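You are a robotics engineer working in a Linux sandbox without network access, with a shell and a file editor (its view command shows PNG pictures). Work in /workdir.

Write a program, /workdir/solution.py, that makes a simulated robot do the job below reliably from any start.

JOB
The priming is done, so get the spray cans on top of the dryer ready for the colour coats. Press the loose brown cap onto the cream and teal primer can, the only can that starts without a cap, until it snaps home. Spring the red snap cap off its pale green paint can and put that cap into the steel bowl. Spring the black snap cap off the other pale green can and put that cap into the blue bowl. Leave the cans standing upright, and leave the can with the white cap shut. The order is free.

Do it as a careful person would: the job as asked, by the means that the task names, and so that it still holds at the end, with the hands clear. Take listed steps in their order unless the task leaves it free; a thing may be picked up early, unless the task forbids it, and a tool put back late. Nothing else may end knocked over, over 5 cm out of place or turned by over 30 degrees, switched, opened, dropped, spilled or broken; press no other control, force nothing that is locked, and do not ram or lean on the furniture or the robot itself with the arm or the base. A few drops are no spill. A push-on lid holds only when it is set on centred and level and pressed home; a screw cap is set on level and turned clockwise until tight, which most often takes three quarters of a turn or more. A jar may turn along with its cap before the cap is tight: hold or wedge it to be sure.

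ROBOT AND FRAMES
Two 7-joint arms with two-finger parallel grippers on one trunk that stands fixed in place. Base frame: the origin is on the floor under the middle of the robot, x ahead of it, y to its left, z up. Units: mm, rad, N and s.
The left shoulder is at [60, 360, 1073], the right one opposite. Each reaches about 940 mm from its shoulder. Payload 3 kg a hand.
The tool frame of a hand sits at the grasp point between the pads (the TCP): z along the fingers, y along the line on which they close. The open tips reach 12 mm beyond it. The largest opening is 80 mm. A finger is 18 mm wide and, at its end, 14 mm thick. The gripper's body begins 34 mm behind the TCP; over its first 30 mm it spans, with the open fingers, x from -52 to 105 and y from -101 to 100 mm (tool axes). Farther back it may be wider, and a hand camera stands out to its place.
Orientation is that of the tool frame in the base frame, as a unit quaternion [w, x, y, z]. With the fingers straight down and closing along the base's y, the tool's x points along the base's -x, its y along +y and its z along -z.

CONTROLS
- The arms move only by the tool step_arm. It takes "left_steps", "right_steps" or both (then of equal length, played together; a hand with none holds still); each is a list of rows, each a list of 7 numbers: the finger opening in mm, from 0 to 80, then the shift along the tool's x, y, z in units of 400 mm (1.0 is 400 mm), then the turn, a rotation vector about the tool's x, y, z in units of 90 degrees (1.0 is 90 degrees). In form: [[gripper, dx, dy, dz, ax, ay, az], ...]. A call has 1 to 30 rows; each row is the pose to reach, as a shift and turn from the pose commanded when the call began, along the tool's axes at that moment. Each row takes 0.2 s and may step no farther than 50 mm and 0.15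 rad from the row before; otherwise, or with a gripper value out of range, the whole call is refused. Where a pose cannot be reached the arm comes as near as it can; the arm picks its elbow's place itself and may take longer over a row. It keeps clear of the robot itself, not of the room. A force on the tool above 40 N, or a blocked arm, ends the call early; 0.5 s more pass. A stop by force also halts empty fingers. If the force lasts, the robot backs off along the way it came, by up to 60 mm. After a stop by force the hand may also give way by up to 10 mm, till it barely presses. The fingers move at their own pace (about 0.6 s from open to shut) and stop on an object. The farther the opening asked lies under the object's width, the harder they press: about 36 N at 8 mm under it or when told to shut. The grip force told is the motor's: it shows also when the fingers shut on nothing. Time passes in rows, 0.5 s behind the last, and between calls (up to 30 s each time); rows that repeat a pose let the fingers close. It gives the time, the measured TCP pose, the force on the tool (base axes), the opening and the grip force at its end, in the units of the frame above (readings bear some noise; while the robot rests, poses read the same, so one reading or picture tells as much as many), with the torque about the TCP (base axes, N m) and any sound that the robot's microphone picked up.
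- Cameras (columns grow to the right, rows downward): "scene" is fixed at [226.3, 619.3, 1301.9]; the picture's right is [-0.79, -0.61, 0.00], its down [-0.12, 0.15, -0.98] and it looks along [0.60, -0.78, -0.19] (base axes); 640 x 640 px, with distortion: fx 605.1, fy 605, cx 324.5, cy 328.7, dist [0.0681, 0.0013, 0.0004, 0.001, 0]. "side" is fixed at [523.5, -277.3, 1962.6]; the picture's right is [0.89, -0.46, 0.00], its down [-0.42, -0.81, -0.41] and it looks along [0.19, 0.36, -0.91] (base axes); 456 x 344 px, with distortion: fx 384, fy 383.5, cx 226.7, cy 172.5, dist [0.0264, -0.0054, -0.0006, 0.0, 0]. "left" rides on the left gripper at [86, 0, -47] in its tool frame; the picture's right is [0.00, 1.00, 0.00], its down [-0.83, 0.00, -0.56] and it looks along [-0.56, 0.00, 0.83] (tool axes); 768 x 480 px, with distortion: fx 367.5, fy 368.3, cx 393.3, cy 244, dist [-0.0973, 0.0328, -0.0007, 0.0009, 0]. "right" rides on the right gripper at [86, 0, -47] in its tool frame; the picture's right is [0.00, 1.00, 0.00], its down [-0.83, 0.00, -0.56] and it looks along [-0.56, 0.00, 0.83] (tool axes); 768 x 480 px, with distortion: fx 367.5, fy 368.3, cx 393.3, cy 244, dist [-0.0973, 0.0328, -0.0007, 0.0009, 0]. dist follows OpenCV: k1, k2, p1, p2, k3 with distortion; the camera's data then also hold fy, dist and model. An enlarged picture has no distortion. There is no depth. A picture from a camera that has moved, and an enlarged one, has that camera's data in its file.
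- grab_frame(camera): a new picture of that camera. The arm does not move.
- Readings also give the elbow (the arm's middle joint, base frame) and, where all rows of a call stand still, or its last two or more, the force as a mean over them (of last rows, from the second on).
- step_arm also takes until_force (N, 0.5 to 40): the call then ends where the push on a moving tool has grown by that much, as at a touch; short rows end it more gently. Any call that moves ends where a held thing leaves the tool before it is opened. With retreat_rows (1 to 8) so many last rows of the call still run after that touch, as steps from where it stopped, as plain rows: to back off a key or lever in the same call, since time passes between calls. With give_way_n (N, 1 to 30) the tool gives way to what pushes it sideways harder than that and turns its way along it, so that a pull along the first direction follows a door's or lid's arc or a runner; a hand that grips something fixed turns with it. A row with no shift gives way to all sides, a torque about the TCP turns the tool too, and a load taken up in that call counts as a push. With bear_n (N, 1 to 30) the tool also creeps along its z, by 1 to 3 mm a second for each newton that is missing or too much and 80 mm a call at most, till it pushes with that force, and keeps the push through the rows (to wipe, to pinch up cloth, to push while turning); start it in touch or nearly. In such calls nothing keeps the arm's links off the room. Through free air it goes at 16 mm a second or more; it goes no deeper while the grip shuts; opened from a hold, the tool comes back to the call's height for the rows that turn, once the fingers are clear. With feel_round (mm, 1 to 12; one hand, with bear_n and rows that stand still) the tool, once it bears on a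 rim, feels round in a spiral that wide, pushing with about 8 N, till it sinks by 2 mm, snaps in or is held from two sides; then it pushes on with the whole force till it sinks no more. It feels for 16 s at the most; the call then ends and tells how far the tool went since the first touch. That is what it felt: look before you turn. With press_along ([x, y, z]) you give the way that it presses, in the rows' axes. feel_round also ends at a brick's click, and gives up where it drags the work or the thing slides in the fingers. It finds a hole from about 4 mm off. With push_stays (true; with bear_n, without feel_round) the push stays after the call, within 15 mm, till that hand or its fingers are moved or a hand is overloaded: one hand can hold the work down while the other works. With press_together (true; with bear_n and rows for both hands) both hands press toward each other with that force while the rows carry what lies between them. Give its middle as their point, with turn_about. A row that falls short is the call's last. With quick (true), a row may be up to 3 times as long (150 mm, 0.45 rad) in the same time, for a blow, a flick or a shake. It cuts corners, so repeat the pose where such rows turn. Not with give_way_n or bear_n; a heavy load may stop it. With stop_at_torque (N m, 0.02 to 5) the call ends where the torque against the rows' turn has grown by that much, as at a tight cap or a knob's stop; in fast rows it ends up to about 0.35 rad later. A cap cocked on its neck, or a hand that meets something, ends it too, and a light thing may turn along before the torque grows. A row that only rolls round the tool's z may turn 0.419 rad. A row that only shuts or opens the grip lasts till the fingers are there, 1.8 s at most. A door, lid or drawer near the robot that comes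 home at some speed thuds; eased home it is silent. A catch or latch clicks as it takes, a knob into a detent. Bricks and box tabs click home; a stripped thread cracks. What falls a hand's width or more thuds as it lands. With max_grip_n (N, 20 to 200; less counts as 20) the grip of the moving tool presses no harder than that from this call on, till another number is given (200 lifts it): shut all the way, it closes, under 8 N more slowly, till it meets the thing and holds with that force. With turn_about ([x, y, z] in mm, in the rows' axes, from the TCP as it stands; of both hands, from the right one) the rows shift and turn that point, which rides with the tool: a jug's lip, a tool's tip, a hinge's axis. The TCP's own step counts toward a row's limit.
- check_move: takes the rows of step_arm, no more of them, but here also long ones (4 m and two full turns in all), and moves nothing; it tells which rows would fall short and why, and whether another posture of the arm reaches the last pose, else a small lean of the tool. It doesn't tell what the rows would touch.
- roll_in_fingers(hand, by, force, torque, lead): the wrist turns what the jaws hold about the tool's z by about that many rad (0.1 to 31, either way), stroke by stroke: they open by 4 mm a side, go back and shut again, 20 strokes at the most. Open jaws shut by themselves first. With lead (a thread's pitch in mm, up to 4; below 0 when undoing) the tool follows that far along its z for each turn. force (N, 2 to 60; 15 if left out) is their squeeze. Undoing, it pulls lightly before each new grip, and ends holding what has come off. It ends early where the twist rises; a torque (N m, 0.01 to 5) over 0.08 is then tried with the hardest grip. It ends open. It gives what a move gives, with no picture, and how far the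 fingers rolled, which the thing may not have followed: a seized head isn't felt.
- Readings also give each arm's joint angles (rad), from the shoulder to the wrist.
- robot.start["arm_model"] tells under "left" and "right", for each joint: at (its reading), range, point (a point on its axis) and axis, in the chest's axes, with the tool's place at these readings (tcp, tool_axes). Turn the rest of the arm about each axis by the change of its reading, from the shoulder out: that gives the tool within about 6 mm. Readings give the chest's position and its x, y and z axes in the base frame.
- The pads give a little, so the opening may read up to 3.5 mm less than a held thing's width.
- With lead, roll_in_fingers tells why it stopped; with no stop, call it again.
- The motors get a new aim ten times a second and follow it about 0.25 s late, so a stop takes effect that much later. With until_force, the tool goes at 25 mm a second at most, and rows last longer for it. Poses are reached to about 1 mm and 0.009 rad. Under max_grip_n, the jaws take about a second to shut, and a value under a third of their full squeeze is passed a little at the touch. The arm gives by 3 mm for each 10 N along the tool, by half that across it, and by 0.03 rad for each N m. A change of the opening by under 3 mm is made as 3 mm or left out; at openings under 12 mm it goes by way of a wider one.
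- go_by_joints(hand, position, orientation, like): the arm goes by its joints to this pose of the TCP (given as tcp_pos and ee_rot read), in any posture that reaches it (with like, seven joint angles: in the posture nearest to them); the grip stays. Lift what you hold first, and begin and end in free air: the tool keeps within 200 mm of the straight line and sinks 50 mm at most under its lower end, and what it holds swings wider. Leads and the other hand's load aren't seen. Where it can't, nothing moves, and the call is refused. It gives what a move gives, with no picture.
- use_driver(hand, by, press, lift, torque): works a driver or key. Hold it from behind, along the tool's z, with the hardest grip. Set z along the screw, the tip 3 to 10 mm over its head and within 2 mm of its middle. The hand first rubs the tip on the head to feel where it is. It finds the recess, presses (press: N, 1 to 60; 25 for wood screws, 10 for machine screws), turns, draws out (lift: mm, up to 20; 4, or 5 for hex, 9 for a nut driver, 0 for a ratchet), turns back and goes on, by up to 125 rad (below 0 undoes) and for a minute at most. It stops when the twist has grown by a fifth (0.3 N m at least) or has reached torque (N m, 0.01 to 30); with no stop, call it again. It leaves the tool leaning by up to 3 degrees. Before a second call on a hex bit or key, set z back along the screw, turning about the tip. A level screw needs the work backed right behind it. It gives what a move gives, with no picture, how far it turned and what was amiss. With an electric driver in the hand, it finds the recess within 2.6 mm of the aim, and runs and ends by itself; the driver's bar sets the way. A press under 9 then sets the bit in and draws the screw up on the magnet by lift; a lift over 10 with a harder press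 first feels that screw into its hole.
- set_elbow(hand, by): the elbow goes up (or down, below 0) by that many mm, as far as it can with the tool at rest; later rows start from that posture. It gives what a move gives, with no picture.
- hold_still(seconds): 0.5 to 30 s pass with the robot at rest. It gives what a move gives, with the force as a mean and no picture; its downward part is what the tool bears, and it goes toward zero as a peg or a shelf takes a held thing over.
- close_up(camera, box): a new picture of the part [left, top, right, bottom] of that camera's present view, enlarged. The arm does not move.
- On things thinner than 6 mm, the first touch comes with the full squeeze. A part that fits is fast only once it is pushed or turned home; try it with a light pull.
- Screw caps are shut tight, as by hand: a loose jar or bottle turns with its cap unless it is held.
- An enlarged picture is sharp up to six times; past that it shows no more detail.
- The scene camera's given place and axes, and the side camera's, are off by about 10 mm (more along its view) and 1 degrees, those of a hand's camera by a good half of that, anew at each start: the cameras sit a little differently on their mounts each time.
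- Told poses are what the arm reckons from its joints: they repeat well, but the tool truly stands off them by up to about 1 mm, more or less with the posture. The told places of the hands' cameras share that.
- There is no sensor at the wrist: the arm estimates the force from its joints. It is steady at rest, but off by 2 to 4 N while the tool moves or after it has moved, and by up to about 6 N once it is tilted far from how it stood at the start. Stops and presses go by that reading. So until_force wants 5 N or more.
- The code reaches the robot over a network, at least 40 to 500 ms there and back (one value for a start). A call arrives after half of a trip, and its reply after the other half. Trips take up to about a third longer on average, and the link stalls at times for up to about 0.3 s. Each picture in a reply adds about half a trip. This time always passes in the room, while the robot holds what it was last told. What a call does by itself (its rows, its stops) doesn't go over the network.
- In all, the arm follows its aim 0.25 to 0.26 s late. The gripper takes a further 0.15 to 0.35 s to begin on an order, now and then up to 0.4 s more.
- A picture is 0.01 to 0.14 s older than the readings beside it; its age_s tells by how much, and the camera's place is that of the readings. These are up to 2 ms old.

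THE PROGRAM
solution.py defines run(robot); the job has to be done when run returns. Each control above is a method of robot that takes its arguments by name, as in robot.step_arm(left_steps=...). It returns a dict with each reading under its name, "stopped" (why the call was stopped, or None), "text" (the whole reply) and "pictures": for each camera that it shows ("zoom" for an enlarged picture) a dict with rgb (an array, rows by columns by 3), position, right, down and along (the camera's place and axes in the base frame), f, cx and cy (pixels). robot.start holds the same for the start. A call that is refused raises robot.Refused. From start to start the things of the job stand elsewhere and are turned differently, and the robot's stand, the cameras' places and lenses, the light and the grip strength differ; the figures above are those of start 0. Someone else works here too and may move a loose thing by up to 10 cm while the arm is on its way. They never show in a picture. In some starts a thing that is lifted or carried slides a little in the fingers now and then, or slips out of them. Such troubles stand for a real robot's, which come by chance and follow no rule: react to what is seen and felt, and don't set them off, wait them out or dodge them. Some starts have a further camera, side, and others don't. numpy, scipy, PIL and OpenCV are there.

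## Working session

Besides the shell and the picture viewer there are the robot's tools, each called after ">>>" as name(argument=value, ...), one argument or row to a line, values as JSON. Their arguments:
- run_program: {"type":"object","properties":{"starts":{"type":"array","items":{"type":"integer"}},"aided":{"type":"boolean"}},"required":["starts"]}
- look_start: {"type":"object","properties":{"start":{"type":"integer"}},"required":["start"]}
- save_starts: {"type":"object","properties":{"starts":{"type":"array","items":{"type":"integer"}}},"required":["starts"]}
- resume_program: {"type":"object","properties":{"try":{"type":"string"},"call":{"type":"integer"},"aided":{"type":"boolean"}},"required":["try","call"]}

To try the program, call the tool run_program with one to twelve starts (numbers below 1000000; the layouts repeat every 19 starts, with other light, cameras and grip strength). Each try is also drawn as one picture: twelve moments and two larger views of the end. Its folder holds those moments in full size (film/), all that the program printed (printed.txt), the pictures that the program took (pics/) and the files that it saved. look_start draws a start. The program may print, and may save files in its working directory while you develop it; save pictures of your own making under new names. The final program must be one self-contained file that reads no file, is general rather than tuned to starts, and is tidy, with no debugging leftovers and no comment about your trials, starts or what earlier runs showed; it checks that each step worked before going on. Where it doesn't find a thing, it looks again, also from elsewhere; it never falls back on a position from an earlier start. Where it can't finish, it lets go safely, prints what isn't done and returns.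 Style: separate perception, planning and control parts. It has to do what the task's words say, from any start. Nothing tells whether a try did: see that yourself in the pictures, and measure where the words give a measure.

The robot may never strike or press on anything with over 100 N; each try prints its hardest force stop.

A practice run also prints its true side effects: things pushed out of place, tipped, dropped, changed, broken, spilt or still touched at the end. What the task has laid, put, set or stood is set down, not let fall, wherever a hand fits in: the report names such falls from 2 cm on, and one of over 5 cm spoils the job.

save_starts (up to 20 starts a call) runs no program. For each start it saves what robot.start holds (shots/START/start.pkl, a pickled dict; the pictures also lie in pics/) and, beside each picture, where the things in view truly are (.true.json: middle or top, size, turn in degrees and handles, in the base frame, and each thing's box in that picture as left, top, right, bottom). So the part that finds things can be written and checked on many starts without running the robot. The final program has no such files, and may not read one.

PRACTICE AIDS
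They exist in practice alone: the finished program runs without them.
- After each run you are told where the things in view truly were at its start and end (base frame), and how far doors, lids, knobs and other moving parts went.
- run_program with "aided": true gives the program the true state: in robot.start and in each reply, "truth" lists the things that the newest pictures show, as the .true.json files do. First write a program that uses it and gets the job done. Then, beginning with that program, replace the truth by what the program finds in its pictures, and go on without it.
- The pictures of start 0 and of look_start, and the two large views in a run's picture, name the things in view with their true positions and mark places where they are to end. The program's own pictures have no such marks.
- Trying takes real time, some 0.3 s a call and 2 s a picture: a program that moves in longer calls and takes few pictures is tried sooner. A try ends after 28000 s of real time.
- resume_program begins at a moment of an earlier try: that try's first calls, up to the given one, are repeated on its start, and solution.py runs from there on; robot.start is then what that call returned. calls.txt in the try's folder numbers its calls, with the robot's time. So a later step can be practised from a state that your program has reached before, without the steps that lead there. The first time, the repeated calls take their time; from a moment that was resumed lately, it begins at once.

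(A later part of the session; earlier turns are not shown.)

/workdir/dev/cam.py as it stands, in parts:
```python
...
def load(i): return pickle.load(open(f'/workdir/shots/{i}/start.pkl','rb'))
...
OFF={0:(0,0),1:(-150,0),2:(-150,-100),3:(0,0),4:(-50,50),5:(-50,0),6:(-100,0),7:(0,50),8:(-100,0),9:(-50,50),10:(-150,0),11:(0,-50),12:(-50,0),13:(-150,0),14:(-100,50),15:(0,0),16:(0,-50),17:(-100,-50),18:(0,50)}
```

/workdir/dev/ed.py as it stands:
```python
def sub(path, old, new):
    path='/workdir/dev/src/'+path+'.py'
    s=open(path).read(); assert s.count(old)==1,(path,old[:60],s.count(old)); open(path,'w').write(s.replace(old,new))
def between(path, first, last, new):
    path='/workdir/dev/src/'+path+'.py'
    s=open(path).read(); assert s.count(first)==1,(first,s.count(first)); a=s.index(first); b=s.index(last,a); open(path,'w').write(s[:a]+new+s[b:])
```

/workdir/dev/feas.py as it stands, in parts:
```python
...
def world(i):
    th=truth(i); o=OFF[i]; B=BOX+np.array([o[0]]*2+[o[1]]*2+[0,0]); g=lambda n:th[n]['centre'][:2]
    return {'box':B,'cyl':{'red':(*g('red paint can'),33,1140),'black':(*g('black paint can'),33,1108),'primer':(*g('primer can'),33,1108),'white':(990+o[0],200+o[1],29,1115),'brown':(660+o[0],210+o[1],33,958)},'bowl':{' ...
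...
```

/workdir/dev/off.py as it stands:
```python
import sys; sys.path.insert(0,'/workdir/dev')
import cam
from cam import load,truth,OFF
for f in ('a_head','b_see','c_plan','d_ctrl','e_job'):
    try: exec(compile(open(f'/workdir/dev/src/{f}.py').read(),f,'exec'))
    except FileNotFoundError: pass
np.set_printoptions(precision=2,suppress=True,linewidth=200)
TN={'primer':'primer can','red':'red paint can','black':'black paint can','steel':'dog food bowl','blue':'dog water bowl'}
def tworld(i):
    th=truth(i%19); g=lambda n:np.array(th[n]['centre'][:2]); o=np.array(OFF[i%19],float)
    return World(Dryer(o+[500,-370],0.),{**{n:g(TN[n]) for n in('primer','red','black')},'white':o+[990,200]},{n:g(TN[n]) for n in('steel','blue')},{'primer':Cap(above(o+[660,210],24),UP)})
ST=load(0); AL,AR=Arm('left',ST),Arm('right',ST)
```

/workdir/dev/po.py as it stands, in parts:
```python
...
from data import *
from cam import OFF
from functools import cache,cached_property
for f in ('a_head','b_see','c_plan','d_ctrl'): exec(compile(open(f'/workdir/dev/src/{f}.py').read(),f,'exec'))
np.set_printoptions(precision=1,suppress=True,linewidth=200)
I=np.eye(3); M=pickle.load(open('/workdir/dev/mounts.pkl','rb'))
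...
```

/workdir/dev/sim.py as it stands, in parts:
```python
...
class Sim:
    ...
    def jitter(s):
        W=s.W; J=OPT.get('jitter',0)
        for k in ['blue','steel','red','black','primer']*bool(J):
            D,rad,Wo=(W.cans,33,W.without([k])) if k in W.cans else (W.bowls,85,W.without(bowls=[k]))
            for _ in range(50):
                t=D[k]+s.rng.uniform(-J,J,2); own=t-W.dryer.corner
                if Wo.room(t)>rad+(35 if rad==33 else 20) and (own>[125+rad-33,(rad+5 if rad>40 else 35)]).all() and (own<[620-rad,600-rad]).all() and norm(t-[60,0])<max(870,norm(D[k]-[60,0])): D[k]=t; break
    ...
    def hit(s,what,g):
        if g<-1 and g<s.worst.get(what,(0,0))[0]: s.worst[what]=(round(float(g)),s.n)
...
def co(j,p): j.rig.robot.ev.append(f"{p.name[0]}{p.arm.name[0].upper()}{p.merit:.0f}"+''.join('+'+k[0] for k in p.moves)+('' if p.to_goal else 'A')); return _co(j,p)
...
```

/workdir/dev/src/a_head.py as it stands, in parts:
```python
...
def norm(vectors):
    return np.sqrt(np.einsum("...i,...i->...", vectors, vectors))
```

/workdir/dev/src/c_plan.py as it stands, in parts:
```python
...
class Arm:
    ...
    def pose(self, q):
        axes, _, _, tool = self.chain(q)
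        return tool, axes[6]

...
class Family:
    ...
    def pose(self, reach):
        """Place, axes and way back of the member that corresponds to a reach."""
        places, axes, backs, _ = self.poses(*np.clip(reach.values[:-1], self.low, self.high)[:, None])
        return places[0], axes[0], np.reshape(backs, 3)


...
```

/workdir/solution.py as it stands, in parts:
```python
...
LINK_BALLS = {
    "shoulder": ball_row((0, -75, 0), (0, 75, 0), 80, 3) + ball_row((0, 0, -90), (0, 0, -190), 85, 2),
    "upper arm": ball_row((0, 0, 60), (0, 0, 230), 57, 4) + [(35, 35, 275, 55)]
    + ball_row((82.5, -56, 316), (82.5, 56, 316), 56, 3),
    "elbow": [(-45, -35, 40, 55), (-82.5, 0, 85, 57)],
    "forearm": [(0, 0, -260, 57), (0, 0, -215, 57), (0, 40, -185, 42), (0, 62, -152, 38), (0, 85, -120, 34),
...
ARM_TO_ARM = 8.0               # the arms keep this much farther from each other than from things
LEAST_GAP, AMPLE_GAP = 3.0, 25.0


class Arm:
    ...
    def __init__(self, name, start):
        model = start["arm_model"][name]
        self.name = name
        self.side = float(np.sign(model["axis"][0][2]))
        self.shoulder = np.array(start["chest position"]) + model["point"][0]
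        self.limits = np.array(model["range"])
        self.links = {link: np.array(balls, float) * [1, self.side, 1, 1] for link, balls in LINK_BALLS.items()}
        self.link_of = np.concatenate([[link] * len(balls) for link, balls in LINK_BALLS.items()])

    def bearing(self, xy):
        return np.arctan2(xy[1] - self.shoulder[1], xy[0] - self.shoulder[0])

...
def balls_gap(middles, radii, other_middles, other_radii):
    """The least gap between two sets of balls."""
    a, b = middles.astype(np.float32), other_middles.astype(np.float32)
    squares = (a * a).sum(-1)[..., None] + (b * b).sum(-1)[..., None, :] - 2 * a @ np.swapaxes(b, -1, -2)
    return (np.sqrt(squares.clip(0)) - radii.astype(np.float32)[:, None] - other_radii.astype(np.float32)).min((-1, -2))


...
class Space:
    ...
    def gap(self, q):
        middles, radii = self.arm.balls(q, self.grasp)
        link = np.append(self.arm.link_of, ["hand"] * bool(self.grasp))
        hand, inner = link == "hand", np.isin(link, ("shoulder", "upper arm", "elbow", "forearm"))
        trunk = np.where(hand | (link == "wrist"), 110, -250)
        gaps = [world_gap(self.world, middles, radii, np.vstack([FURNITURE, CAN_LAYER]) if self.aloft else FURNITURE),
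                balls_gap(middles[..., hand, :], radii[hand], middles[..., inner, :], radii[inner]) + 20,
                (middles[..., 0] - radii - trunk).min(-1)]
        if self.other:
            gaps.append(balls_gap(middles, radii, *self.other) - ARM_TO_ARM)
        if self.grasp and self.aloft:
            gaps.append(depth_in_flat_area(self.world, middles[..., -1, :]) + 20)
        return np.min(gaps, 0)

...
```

View /tmp/ends2.png

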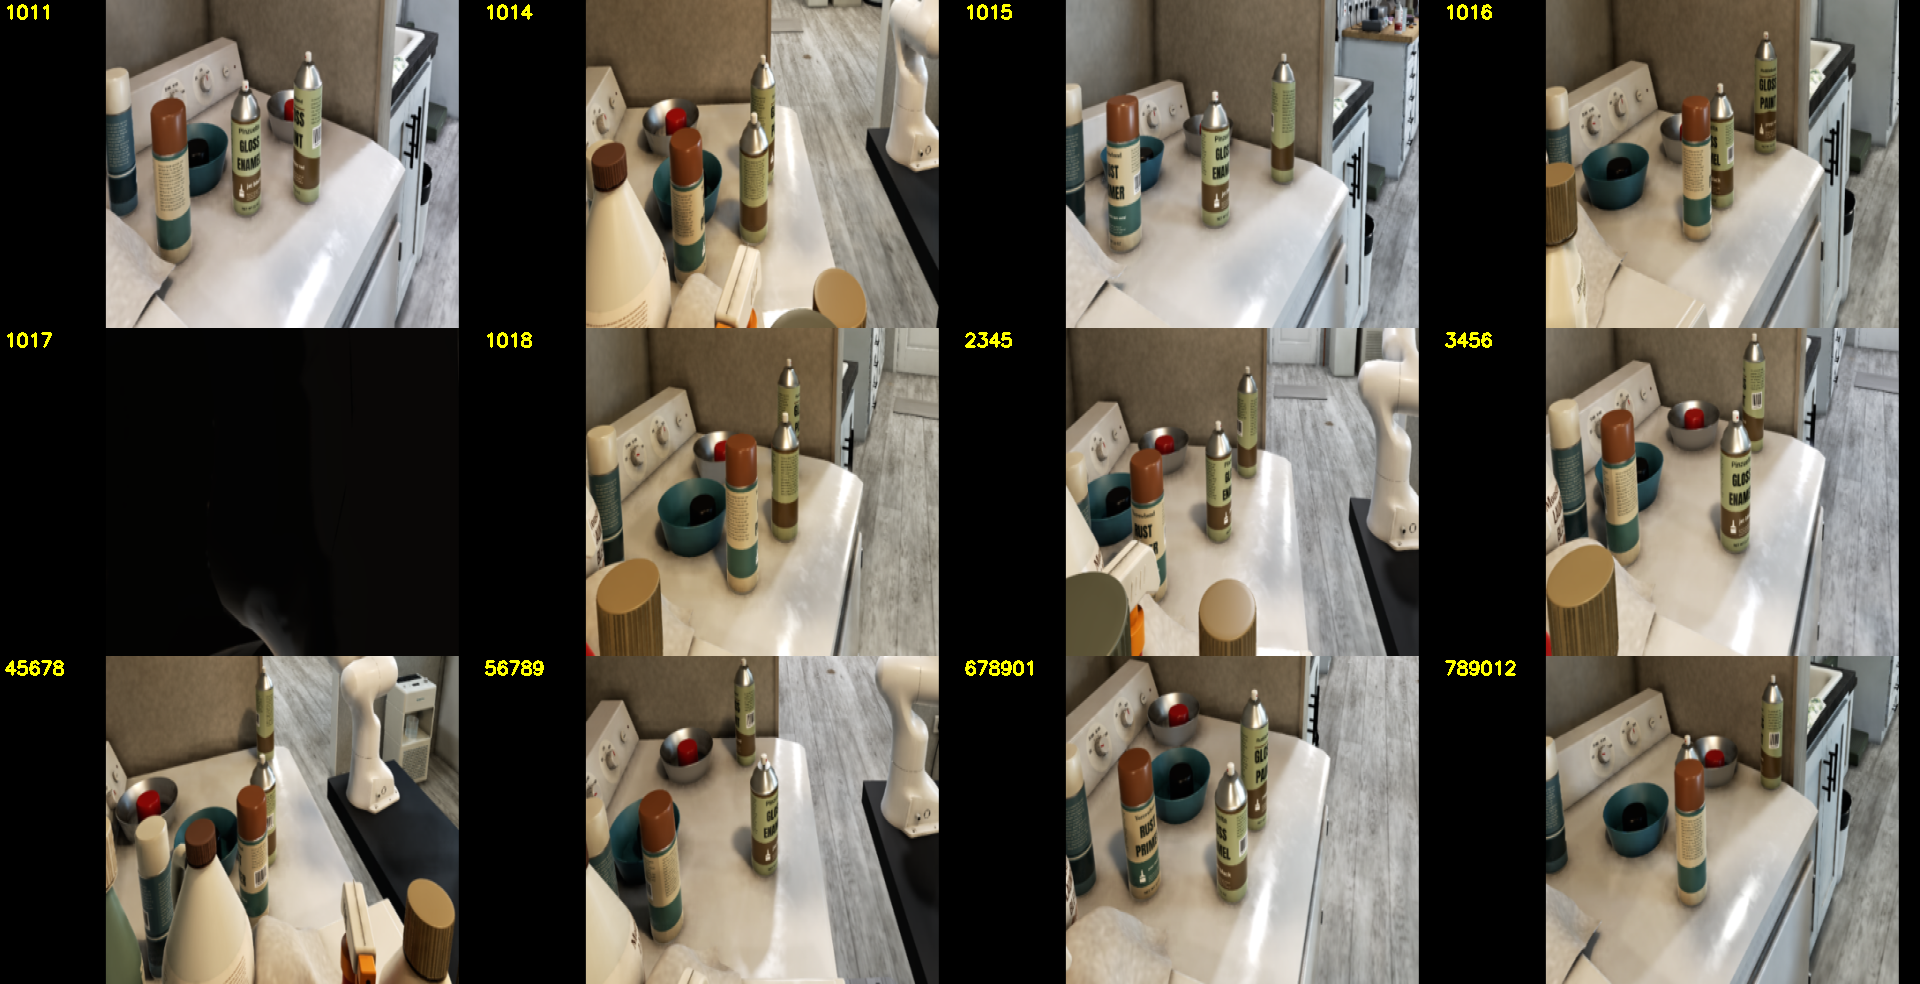

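View /workdir/runs/023_start789012/film.png

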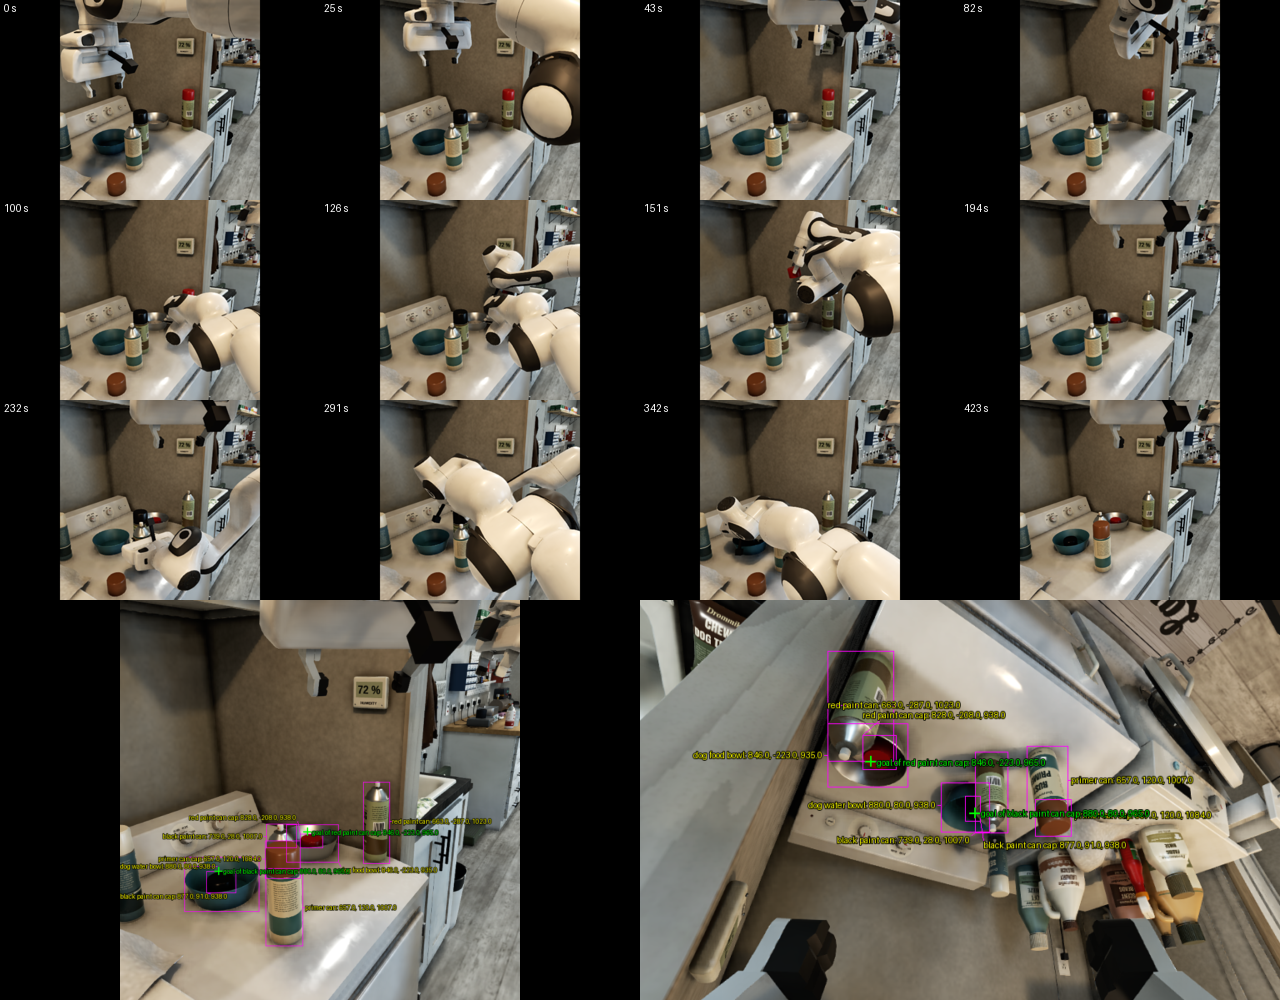

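View /workdir/runs/023_start1017/film.png

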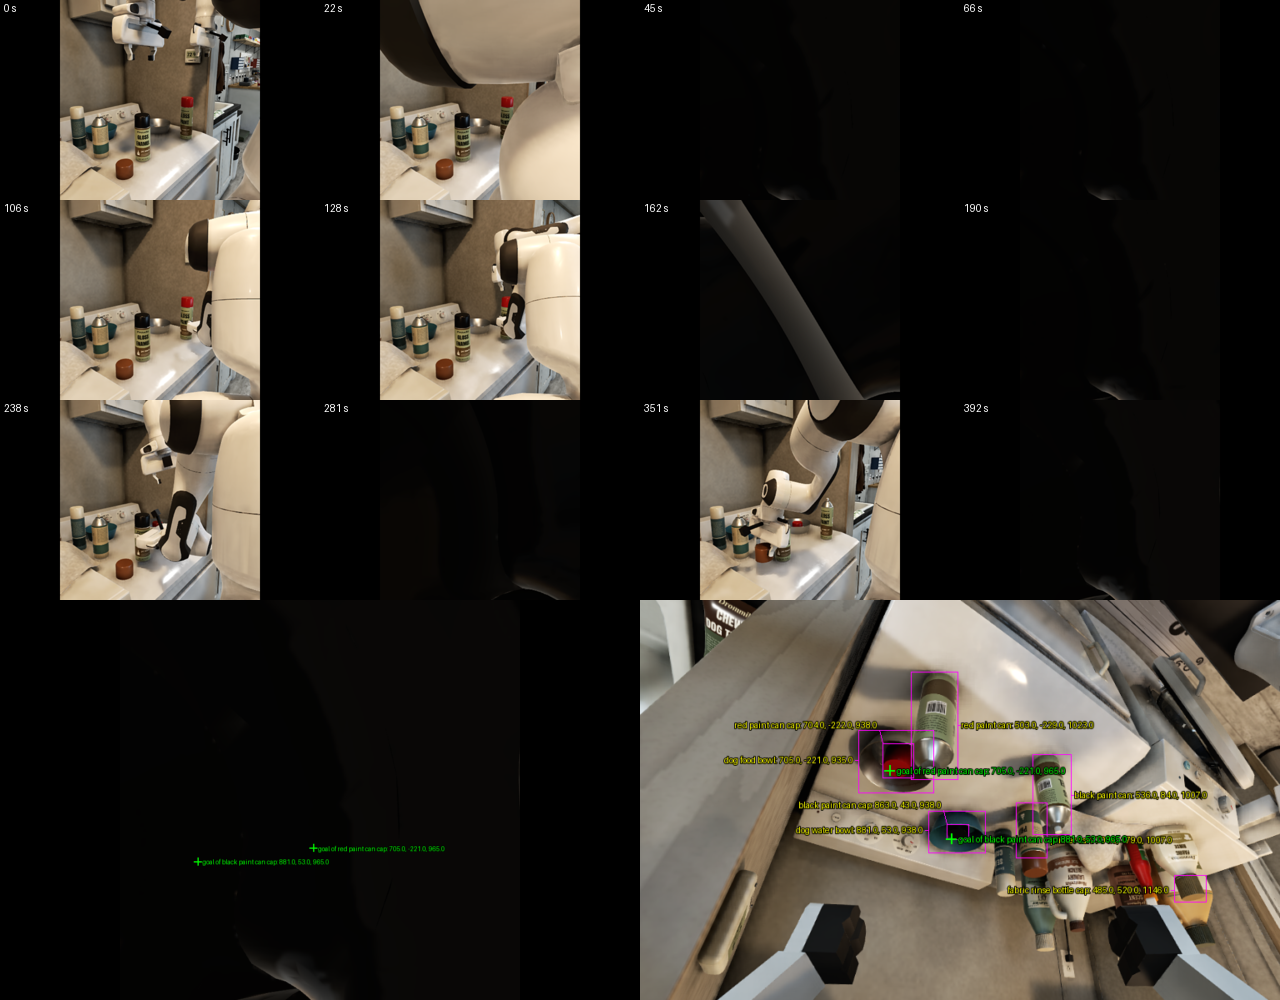

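```bash
cd /workdir && ls runs/023_start1017/pics | tail -6; ls runs/023_start1017/pics | head -8; python - <<'E'
import json,glob
for f in sorted(glob.glob('/workdir/runs/023_start1017/pics/*scene*.json'))[:1]: print(f,{k:v for k,v in json.load(open(f)).items() if k in('position','along')})
E
```

```text
251_left.json
251_left.png
271_left.json
271_left.png
273_right.json
273_right.png
000_left.json
000_left.png
000_right.json
000_right.png
000_scene.json
000_scene.png
000_side.json
000_side.png
/workdir/runs/023_start1017/pics/000_scene.json {'position': [47.3, 591.0, 1312.3], 'along': [0.5961, -0.7767, -0.2034]}
```

```bash
cd /workdir && cat dev/sim.py && python - <<'E'
import pickle,numpy as np
np.set_printoptions(precision=0,suppress=True)
R=[]
for i in list(range(40))+list(range(200,220)):
    s=pickle.load(open(f'/workdir/shots/{i}/start.pkl','rb')); p=s['pictures']
    c=np.array(p['scene']['position']); R.append((np.linalg.norm(c-[60,360,1073]),i,i%19,c,np.array(p['side']['position']) if 'side' in p else None))
for r in sorted(R,key=lambda r:r[0])[:22]: print('%.0f'%r[0],*r[1:])
print(sorted(round(r[0]) for r in R)[22:])
print(np.min([r[4] for r in R if r[4] is not None],0),np.max([r[4] for r in R if r[4] is not None],0))
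E
```

```text
"""kinematic simulation of the job's logic: sim.py "<layouts>" seed [move=p] [slip=p] [stop=p] [v]"""
exec(open('/workdir/dev/off.py').read())
import time,copy,io,contextlib,traceback
seed=int(sys.argv[2]); OPT={k:float(v) for k,v in (a.split('=') for a in sys.argv[3:] if '=' in a)}; V='v' in sys.argv[3:]
class Sim:
    class Refused(Exception): pass
    def __init__(s,i,rng):
        s.st=load(i%19); s.rng=rng; s.W=tworld(i); s.jitter(); s.home=dict(s.W.cans); s.arms={n:Arm(n,s.st) for n in('left','right')}
        s.q={n:np.array(s.st[n+'_joint angles'],float) for n in s.arms}; s.w={n:80. for n in s.arms}; s.held={n:None for n in s.arms}
        s.n=0; s.ev=[]; s.worst={}; s.text=''; s.moved=0; s.slipped=0; s.stops=0; s.start={**s.st,**s.reply()}
    def jitter(s):
        W=s.W; J=OPT.get('jitter',0)
        for k in ['blue','steel','red','black','primer']*bool(J):
            D,rad,Wo=(W.cans,33,W.without([k])) if k in W.cans else (W.bowls,85,W.without(bowls=[k]))
            for _ in range(50):
                t=D[k]+s.rng.uniform(-J,J,2); own=t-W.dryer.corner
                if Wo.room(t)>rad+(35 if rad==33 else 20) and (own>[125+rad-33,(rad+5 if rad>40 else 35)]).all() and (own<[620-rad,600-rad]).all() and norm(t-[60,0])<max(870,norm(D[k]-[60,0])): D[k]=t; break
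    def reply(s,stopped=None):
        s.n+=1; r={'stopped':stopped,'text':s.text,'t':s.n}; s.text=''
        for n,a in s.arms.items():
            p,R=a.pose(s.q[n]); r.update({n+'_tcp_pos':p,n+'_ee_rot':np.roll(Rotation.from_matrix(R).as_quat(),1),n+'_joint angles':s.q[n].copy(),n+'_contact_force':np.zeros(3),n+'_gripper_width':s.w[n]})
        return r
    def hit(s,what,g):
        if g<-1 and g<s.worst.get(what,(0,0))[0]: s.worst[what]=(round(float(g)),s.n)
    def put(s,n,q):
        s.q[n]=q; a=s.arms[n]; p,R=a.pose(q); h=s.held[n]; W=s.W; o='left' if n=='right' else 'right'
        if h and h[0]=='can': W.cans[h[1]]=(p+R@h[2])[:2]
        if h and h[0]=='cap':
            c=h[2].carried_by(p,R)
            if h[1] in W.capped and c.middle[2]>W.seat(h[1]).middle[2]+10:
                if h[1] in W.fast:
                    s.text+='heard: pop\n'
                    if not(s.held[o] and s.held[o][:2]==('can',h[1])): s.ev.append('UNHELD')
                W.capped.discard(h[1]); W.fast.discard(h[1])
            if h[1]=='primer' and 'primer' not in W.capped and norm(c.middle-W.seat('primer').middle)<3: s.text+='heard: snap\n'; W.capped.add('primer'); W.fast.add('primer')
            for k,xy in W.cans.items():
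                if k!=h[1]: s.hit(f'cap-{k}',cylinder_distance(c.middle,xy,33,SHOULDER[k]+40)-30)
        m,r=a.balls(q); fing=np.zeros(len(r),bool); fing[-6:]=1
        for k,xy in W.cans.items():
            for rad,hh in can_cylinders(k,k in W.capped):
                g=cylinder_distance(m,xy,rad,hh)-r; s.hit(f'{n}-{k}',(g+8*fing).min())
        if h and h[0]=='can': s.hit('can-room',W.without([h[1]]).room(W.cans[h[1]])-33)
        s.hit(f'{n}-room',world_gap(World(W.dryer,{},W.bowls),m,r,FURNITURE)); s.hit('arm-arm',balls_gap(m,r,*s.arms[o].balls(s.q[o])))
        for k,c in W.caps.items(): s.hit(f'{n}-{k}cap',(norm(m-c.middle)-r-30+8*fing).min())
    def free_spot(s,W,xy,radius,far):
        for _ in range(200):
            t=xy+s.rng.uniform(*far)*heading(s.rng.uniform(0,6.3))[:2]; own=W.dryer.to_own(np.append(t,0))[:2]
            if W.room(t)>radius+5 and (own>[100+radius-33,radius+20]).all() and (own<[600-radius,640-radius]).all():
                if all((cylinder_distance(m,t,radius,230)-r).min()>40 for m,r in (a.balls(s.q[n]) for n,a in s.arms.items())): return t
    def chance(s,n):
        W=s.W
        if s.n>30 and not s.moved and s.rng.random()<OPT.get('move',0) and not any(s.held.values()):
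            k=s.rng.choice(['red','black','primer','pcap','steel','blue']); t=None
            if k in W.cans: t=s.free_spot(W.without([k]),W.cans[k],33,(40,100))
            elif k=='pcap' and 'primer' in W.caps: t=s.free_spot(W.without(caps=['primer']),W.caps['primer'].middle[:2],33,(40,100))
            elif k in W.bowls and all(norm(c.middle[:2]-W.bowls[k])>70 for c in W.caps.values()): t=s.free_spot(W.without(bowls=[k]),W.bowls[k],85,(40,100))
            if t is not None:
                s.moved=1; s.ev.append(f'moved {k}@{s.n}')
                if k in W.cans: s.home[k]=s.home[k]+t-W.cans[k]; W.cans[k]=t
                elif k=='pcap': W.caps['primer']=Cap(above(t,24),UP)
                else: W.bowls[k]=t
        h=s.held[n]
        if h and h[0]=='cap' and h[1] not in W.capped and not s.slipped and s.rng.random()<OPT.get('slip',0):
            t=s.free_spot(W,s.arms[n].pose(s.q[n])[0][:2],41,(0,150))
            if t is not None:
                how=s.rng.choice(['up','lying','lying','down']); s.slipped=1; s.ev.append(f'slip {h[1]} {how}@{s.n}')
                W.caps[h[1]]=Cap(above(t,32.5),heading(s.rng.uniform(0,6.3))) if how=='lying' else Cap(above(t,24),UP*(1 if how=='up' else -1)); s.held[n]=None; s.w[n]=0.
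                return 'stopped: the held thing left the tool'
        if s.n>40 and s.stops<2 and s.rng.random()<OPT.get('stop',0): s.stops+=1; s.ev.append(f'stop@{s.n}'); return 'stopped: blocked'
    def hold_still(s,seconds): return s.reply()
    def go_by_joints(s,hand,position,orientation,like):
        stop=s.chance(hand)
        for q in np.linspace(s.q[hand],like,8)[1:4 if stop else None]: s.put(hand,q)
        return s.reply(stop)
    def step_arm(s,left_steps=None,right_steps=None,**o):
        n='left' if left_steps else 'right'; rows=np.array(left_steps or right_steps); a=s.arms[n]; p,R=a.pose(s.q[n]); W=s.W; h=s.held[n]
        assert len(rows)<=30 and norm(np.diff(np.vstack([[0]*3,rows[:,1:4]]),axis=0)).max()*400<=50
        if rows[0,0]>40 and s.w[n]<70:
            s.w[n]=80.; s.held[n]=None
            if h and h[0]=='can' and abs((p+R@h[2])[2]-TOP)>3: s.ev.append('CAN DROPPED')
            if h and h[0]=='cap' and h[1] not in W.capped:
                c=h[2].carried_by(p,R); up=abs(c.axis[2])>.6; inb=any(norm(c.middle[:2]-b)<60 for b in W.bowls.values()); z=(24 if up else 32.5)+4*inb
                if c.middle[2]-TOP-z>20: s.ev.append(f'FALL {c.middle[2]-TOP-z:.0f}')
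                W.caps[h[1]]=Cap(above(c.middle,z),UP*np.sign(c.axis[2]) if up else np.append(c.axis[:2]/norm(c.axis[:2]),0))
        elif rows[0,0]<40 and s.w[n]>70:
            s.w[n]=0.
            for k in ('red','black','primer'):
                if (k in W.capped or k in W.caps) and norm(W.cap(k).middle-p)<30: s.held[n]=('cap',k,W.cap(k).seen_from(p,R)); W.caps.pop(k,None); s.w[n]=63.; break
                if norm(W.cans[k]-p[:2])<12 and p[2]<TOP+SHOULDER[k]: s.held[n]=('can',k,(above(W.cans[k],0)-p)@R); s.w[n]=64.; break
        shift=R@rows[-1,1:4]*400; stop=None
        if norm(shift)>.01:
            stop=s.chance(n) if norm(shift)>20 else None
            way,ok=a.slide(s.q[n],shift*(.5 if stop else 1))
            for q in way[ok][1:]: s.put(n,q)
        if norm(rows[-1,4:])>.003 and not stop:
            p2=a.pose(s.q[n])[0]; R2=R@Rotation.from_rotvec(rows[-1,4:]*np.pi/2).as_matrix(); q=s.q[n]
            def f(q): pp,RR=a.pose(q); return np.r_[(p2-pp)/1000,Rotation.from_matrix(R2@RR.T).as_rotvec()]
            for _ in range(3): q=q-np.linalg.pinv(np.array([(f(q+d)-f(q))/1e-4 for d in 1e-4*np.eye(7)]).T,1e-2)@f(q)
            s.put(n,q)
        return s.reply(stop)
class Eyes:
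    def __init__(s,rig): s.rig=rig; s.R=rig.robot; s.bias={}
    def view(s,hand): return hand
    def find_dryer(s,v): return Dryer(s.R.W.dryer.corner+s.R.rng.normal(0,2,2),s.R.rng.normal(0,.004))
    def calibrate(s,W,v): s.take_stock(W,v)
    def follow(s,W,v):
        T=s.R.W; nz=lambda:s.R.rng.normal(0,.5,2); W.cans.update({k:x+nz() for k,x in T.cans.items()}); W.bowls.update({k:x+nz() for k,x in T.bowls.items()})
        W.caps.update({k:Cap(c.middle+[*nz(),0],c.axis) for k,c in T.caps.items() if k in W.caps})
        for h in v:
            t=s.R.held[h.name]
            if h.grasp and t: h.grasp=t[2]
        return set()
    def take_stock(s,W,v):
        T=s.R.W; W.caps.clear(); W.caps.update(T.caps); W.capped.clear(); W.capped.update(T.capped); s.follow(W,v); return set()
_co=Job.carry_out; _mc=Job.move_can
def co(j,p): j.rig.robot.ev.append(f"{p.name[0]}{p.arm.name[0].upper()}{p.merit:.0f}"+''.join('+'+k[0] for k in p.moves)+('' if p.to_goal else 'A')); return _co(j,p)
Job.carry_out=co
if __name__=='__main__':
  for i in eval(sys.argv[1]):
    S=Sim(i,np.random.default_rng([seed,i])); t0=time.process_time(); out=io.StringIO()
    _pi=Planner.__init__
    def pi(p,a): _pi(p,a); p.rng=np.random.default_rng([seed,i,1])
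    Planner.__init__=pi
    with contextlib.redirect_stdout(out):
        try: run(S)
        except Exception: print('CRASH',traceback.format_exc()[-600:])
    Planner.__init__=_pi
    ok=all(S.W.is_done(k) for k in STEPS) and all(norm(S.W.cans[k]-S.home[k])<50 for k in S.home) and not any(S.held.values())
    msg=[l.replace('Trouble: ','')[:70 if 'CRASH' not in out.getvalue() else 200] for l in out.getvalue().splitlines() if 'job is done' not in l and 'stopped: ' not in l and 'slipped' not in l]
    print(i,'ok' if ok else 'FAILED',f'{time.process_time()-t0:.0f}s n{S.n}',' '.join(S.ev),S.worst or '',' | '.join(dict.fromkeys(msg)),flush=True)
319 219 10 [   2.  563. 1313.] [ 753.  191. 1990.]
345 32 13 [  27.  562. 1351.] [ 425. -171. 2021.]
366 17 17 [ 162.  616. 1314.] [ 481. -353. 1973.]
384 0 0 [ 226.  619. 1302.] [ 524. -277. 1963.]
397 209 0 [ 224.  627. 1317.] [ 718.  102. 2000.]
400 5 5 [ 174.  616. 1359.] [ 675.  250. 1975.]
409 207 17 [ 209.  639. 1332.] [ 788. -168. 2013.]
413 33 14 [  54.  634. 1382.] [ 535.  -38. 1966.]
462 23 4 [ 238.  723. 1295.] [ 594.  -40. 1994.]
466 13 13 [ 214.  692. 1361.] [ 624.  197. 2006.]
480 16 16 [ 283.  581. 1436.] [ 456. -128. 1953.]
497 201 11 [ 304.  608. 1429.] [ 672. -140. 2010.]
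500 24 5 [ 212.  592. 1489.] [ 721. -240. 2014.]
503 3 3 [ 266.  616. 1454.] [ 658. -276. 1980.]
518 25 6 [ 324.  748. 1293.] [ 523. -168. 2000.]
525 30 11 [ 397.  687. 1308.] [ 606.   59. 1996.]
533 213 4 [ 229.  632. 1499.] [ 833. -182. 1982.]
537 29 10 [ 204.  654. 1499.] [ 596.   19. 2029.]
543 34 15 [ 400.  735. 1269.] [ 625. -184. 1964.]
586 216 7 [ 335.  771. 1386.] [ 643.  -48. 1992.]
588 206 16 [ 456.  676. 1371.] [ 665. -238. 1968.]
634 217 8 [-135.  858. 1413.] [ 482. -327. 1989.]
[641, 649, 659, 663, 705, 714, 754, 772, 783, 796, 802, 827, 850, 874, 937, 953, 996, 1002, 1013, 1014, 1019, 1023, 1027, 1042, 1049, 1058, 1059, 1061, 1076, 1084, 1105, 1113, 1128, 1140, 1145, 1156, 1173, 1216]
[ 285. -353. 1943.] [ 880.  250. 2054.]
```

View /workdir/runs/023_start1017/pics/271_left.png

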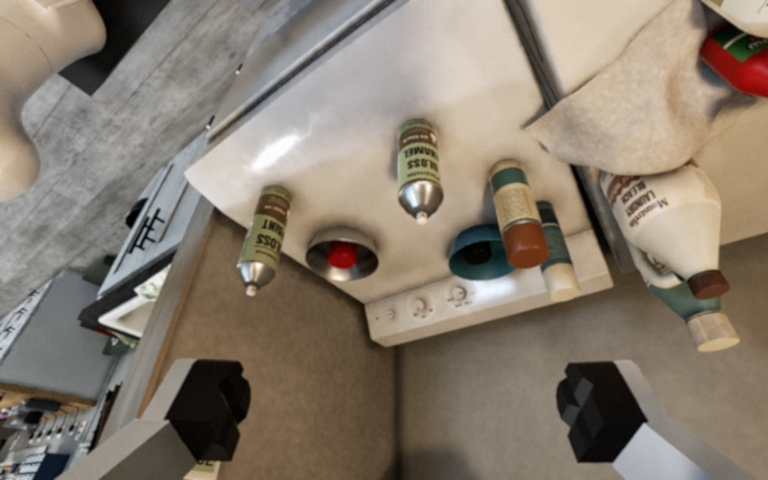

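```bash
cd /workdir && rm -rf dev/src_bak2 && cp -r dev/src dev/src_bak2 && cp solution.py dev/solution_25of25.py && cat > /tmp/e2.py <<'E'
import sys; sys.path.insert(0,'/workdir/dev')
from ed import *
sub('c_plan','''LEAST_GAP, AMPLE_GAP = 3.0, 25.0
''','''LEAST_GAP, AMPLE_GAP = 3.0, 25.0
CAMERA_RADIUS = 25.0           # of the ball round a camera that is fixed in the room
''')
sub('c_plan','''        self.link_of = np.concatenate([[link] * len(balls) for link, balls in LINK_BALLS.items()])
''','''        self.link_of = np.concatenate([[link] * len(balls) for link, balls in LINK_BALLS.items()])
        fixed = [start["pictures"][camera]["position"] for camera in ("scene", "side") if camera in start["pictures"]]
        self.camera_balls = np.array(fixed), np.full(len(fixed), CAMERA_RADIUS)
''')
sub('c_plan','''                (middles[..., 0] - radii - trunk).min(-1)]
''','''                balls_gap(middles, radii, *self.arm.camera_balls), (middles[..., 0] - radii - trunk).min(-1)]
''')
s=open('/workdir/dev/sim.py').read()
if 'CAMS' not in s:
    s=s.replace("class Sim:\n","from cam import OFF\nCAMS=[[152,563,1313],[177,562,1351],[226,619,1302],[197,591,1312],[154,584,1382],[224,616,1359],[283,631,1436],[262,592,1489]]\nclass Sim:\n")
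    s=s.replace("s.rng=rng; s.W=tworld(i);","s.rng=rng; s.setcam(i); s.W=tworld(i);")
    s=s.replace("    def jitter(s):","    def setcam(s,i):\n        if 'cam' in OPT: s.st['pictures']['scene']['position']=np.array(CAMS[(int(OPT['cam'])+i)%len(CAMS)],float)+[*OFF[i%19],0]\n    def jitter(s):")
    s=s.replace("s.hit('arm-arm',","s.hit('CAMERA',(norm(m-s.st['pictures']['scene']['position'])-r-15).min()); s.hit('arm-arm',")
    open('/workdir/dev/sim.py','w').write(s)
E
python /tmp/e2.py && head -12 dev/off.py | cut -c1-200; export OMP_NUM_THREADS=1
(python dev/sim.py "range(0,10)" 1 cam=0 > /tmp/s1.txt 2>&1 &); timeout 560 python dev/sim.py "range(10,19)" 1 cam=0 > /tmp/s2.txt 2>&1; cat /tmp/s1.txt /tmp/s2.txt
```

```text
import sys; sys.path.insert(0,'/workdir/dev')
import cam
from cam import load,truth,OFF
for f in ('a_head','b_see','c_plan','d_ctrl','e_job'):
    try: exec(compile(open(f'/workdir/dev/src/{f}.py').read(),f,'exec'))
    except FileNotFoundError: pass
np.set_printoptions(precision=2,suppress=True,linewidth=200)
TN={'primer':'primer can','red':'red paint can','black':'black paint can','steel':'dog food bowl','blue':'dog water bowl'}
def tworld(i):
    th=truth(i%19); g=lambda n:np.array(th[n]['centre'][:2]); o=np.array(OFF[i%19],float)
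    return World(Dryer(o+[500,-370],0.),{**{n:g(TN[n]) for n in('primer','red','black')},'white':o+[990,200]},{n:g(TN[n]) for n in('steel','blue')},{'primer':Cap(above(o+[660,210],24),UP)})
ST=load(0); AL,AR=Arm('left',ST),Arm('right',ST)
0 ok 33s n164 bL9 rR5+r pL27  
1 ok 116s n140 bL9 rL-14 pL26  
2 ok 32s n150 bR23 rR15+r pL30  
3 ok 33s n163 rR10+r bL7 pL29  
4 ok 33s n162 rR25 bL6+b pL29  
10 ok 26s n135 rR25 bR7 pL28  
11 ok 37s n202 rR9+r bR3+b pL29  
12 ok 37s n157 rR13 bR13 pL19+b  
13 ok 67s n143 rL22 bR-23 pL29  
14 ok 22s n117 rR24 bL23 pL28  
15 ok 20s n120 rR22 bR18 pL27  
16 ok 56s n210 rR16 bR-13+r+b pL18+b  
17 ok 27s n138 rR24 bR15 pL29  
18 ok 25s n142 bL5+p rR10 pL30  
```

```bash
cd /workdir && export OMP_NUM_THREADS=1; timeout 560 python dev/sim.py "[0,1,2,6,13,16,10,8,17]" 2 cam=3 > /tmp/s3.txt 2>&1; cat /tmp/s1.txt; echo; cat /tmp/s3.txt
```

```text
0 ok 33s n164 bL9 rR5+r pL27  
1 ok 116s n140 bL9 rL-14 pL26  
2 ok 32s n150 bR23 rR15+r pL30  
3 ok 33s n163 rR10+r bL7 pL29  
4 ok 33s n162 rR25 bL6+b pL29  
5 ok 79s n179 bR4+rA bL11+r rR11 pL30 {'left-red': (-6, 98), 'cap-red': (-26, 99)} 
6 ok 133s n137 rR22 bL-23+r pL29  
7 ok 44s n168 rR15 bL-2+r pL25  
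8 ok 32s n160 rR21 bR-9+b pL29  
9 ok 24s n131 rR14 bL11 pL29  

0 ok 30s n157 bL10 rR5+r pL27  
1 ok 113s n165 bL10 rL-16 pL20  
2 ok 27s n165 bR22 rR16+r pL30  
6 ok 101s n190 rR21 bL-17+b+p pL27  
13 ok 40s n189 rL22 bR-3+r pL29  
16 ok 43s n187 rR17 bR-15+r+b pL18  
10 ok 24s n127 rR25 bR7 pL28  
8 ok 35s n160 rR21 bR-10+b pL29  
17 ok 23s n141 rR24 bR15 pL29  
```

```bash
cd /workdir && export OMP_NUM_THREADS=1; cat > /tmp/tr.py <<'E'
import sys
src=open('/workdir/dev/sim.py').read()
src=src.replace("    def hit(s,what,g):\n","    def hit(s,what,g):\n        if g<-1 and what not in s.worst: sys.stderr.write(f'HIT {what} {g:.0f} n{s.n} '+'>'.join(f.name for f in traceback.extract_stack()[2:-2])+f' cans {s.W.cans} held {s.held} tool {s.arms[\"left\"].pose(s.q[\"left\"])[0]}\\n')\n")
src=src.replace("def co(j,p): ","def co(j,p): sys.stderr.write(f'PLAN n{j.rig.robot.n} {p.name} {p.arm.name} {p.moves} {p.merit:.0f} {p.to_goal} caps {j.world.caps} cans {j.world.cans}\\n'); ")
src=src.replace("        shift=R@rows[-1,1:4]*400; stop=None\n","        shift=R@rows[-1,1:4]*400; stop=None\n        if 88<s.n<104: sys.stderr.write(f'  n{s.n} {n} {p} + {shift} '+'>'.join(f.name for f in traceback.extract_stack()[5:-3])+'\\n')\n")
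exec(src)
E
timeout 500 python /tmp/tr.py "[5]" 1 cam=0 2>&1 | sed 's/array//g' | cut -c1-420
```

```text
PLAN n16 black right {'red': ([587.29, -41.03])} 4 False caps {'primer': Cap(middle=([609.7 , 210.16, 934.  ]), axis=([0., 0., 1.]))} cans {'primer': ([712.79, 181.86]), 'red': ([599.29, -89.03]), 'black': ([ 752.54, -138.69]), 'white': ([939.89, 199.32])}
PLAN n72 black left {'red': ([587.51, -63.61])} 11 True caps {'primer': Cap(middle=([610.37, 210.53, 934.  ]), axis=([0., 0., 1.])), 'black': Cap(middle=([ 584.79, -205.55,  934.  ]), axis=([0., 0., 1.]))} cans {'primer': ([711.58, 181.91]), 'red': ([587.51, -39.61]), 'black': ([ 753.33, -139.19]), 'white': ([939.64, 200.15])}
  n92 left [ 459.34 -181.09 1100.7 ] + [124.63 -22.63 -88.7 ] carry_out>grip_cap>approach>move_to
  n93 left [ 583.98 -203.71 1012.  ] + [-0.02 -1.03  0.  ] carry_out>grip_cap>approach>move_to
  n94 left [ 583.96 -204.74 1012.  ] + [  0.  -0. -66.] carry_out>grip_cap>enter
  n95 left [ 583.96 -204.74  946.  ] + [0. 0. 0.] carry_out>grip_cap>grip
  n96 left [ 583.96 -204.74  946.  ] + [ 0. -0. 66.] carry_out>take>withdraw>back_off>move_to
  n97 left [ 583.96 -204.74 1012.  ] + [-124.62   23.65   88.7 ] carry_out>take>withdraw>move_to
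HIT left-red -6 n98 run>work>co>carry_out>set_down>approach>travel><genexpr>>swing>call>go_by_joints cans {'primer': ([712., 182.]), 'red': ([587.65, -64.44]), 'black': ([ 753., -139.]), 'white': ([940., 200.])} held {'left': ('cap', 'black', Cap(middle=([-3.23, -0.08, 11.58]), axis=([ 0.32,  0.  , -0.95]))), 'right': None} tool [ 562.1  -122.97 1133.59]
HIT cap-red -14 n99 run>work>co>carry_out>set_down>approach>travel><genexpr>>swing>call>go_by_joints cans {'primer': ([712., 182.]), 'red': ([587.65, -64.44]), 'black': ([ 753., -139.]), 'white': ([940., 200.])} held {'left': ('cap', 'black', Cap(middle=([-3.23, -0.08, 11.58]), axis=([ 0.32,  0.  , -0.95]))), 'right': None} tool [ 576.31 -112.49 1138.78]
  n101 left [ 735.85   75.09 1218.57] + [  92.4   -61.88 -192.95] carry_out>set_down>approach>move_to
  n102 left [ 828.25   13.22 1025.61] + [0.5  1.15 0.  ] carry_out>set_down>approach>move_to
  n103 left [ 828.75   14.37 1025.61] + [  0.  -0. -65.] carry_out>set_down>enter
PLAN n113 red right {} 11 True caps {'primer': Cap(middle=([610.89, 209.15, 934.  ]), axis=([0., 0., 1.])), 'black': Cap(middle=([828.22,  13.76, 938.  ]), axis=([0., 0., 1.]))} cans {'primer': ([712.07, 182.82]), 'red': ([588.02, -64.7 ]), 'black': ([ 752.55, -139.08]), 'white': ([939.17, 199.96])}
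PLAN n157 primer left {} 30 True caps {'primer': Cap(middle=([609.86, 209.94, 934.  ]), axis=([0., 0., 1.])), 'black': Cap(middle=([828.68,  13.55, 938.  ]), axis=([0., 0., 1.])), 'red': Cap(middle=([ 910.27, -235.89,  938.  ]), axis=([0., 0., 1.]))} cans {'primer': ([712.36, 182.04]), 'red': ([587.08, -64.49]), 'black': ([ 753.46, -139.12]), 'white': ([940.16, 199.92])}
5 ok 76s n179 bR4+rA bL11+r rR11 pL30 {'left-red': (-6, 98), 'cap-red': (-26, 99)} 
```

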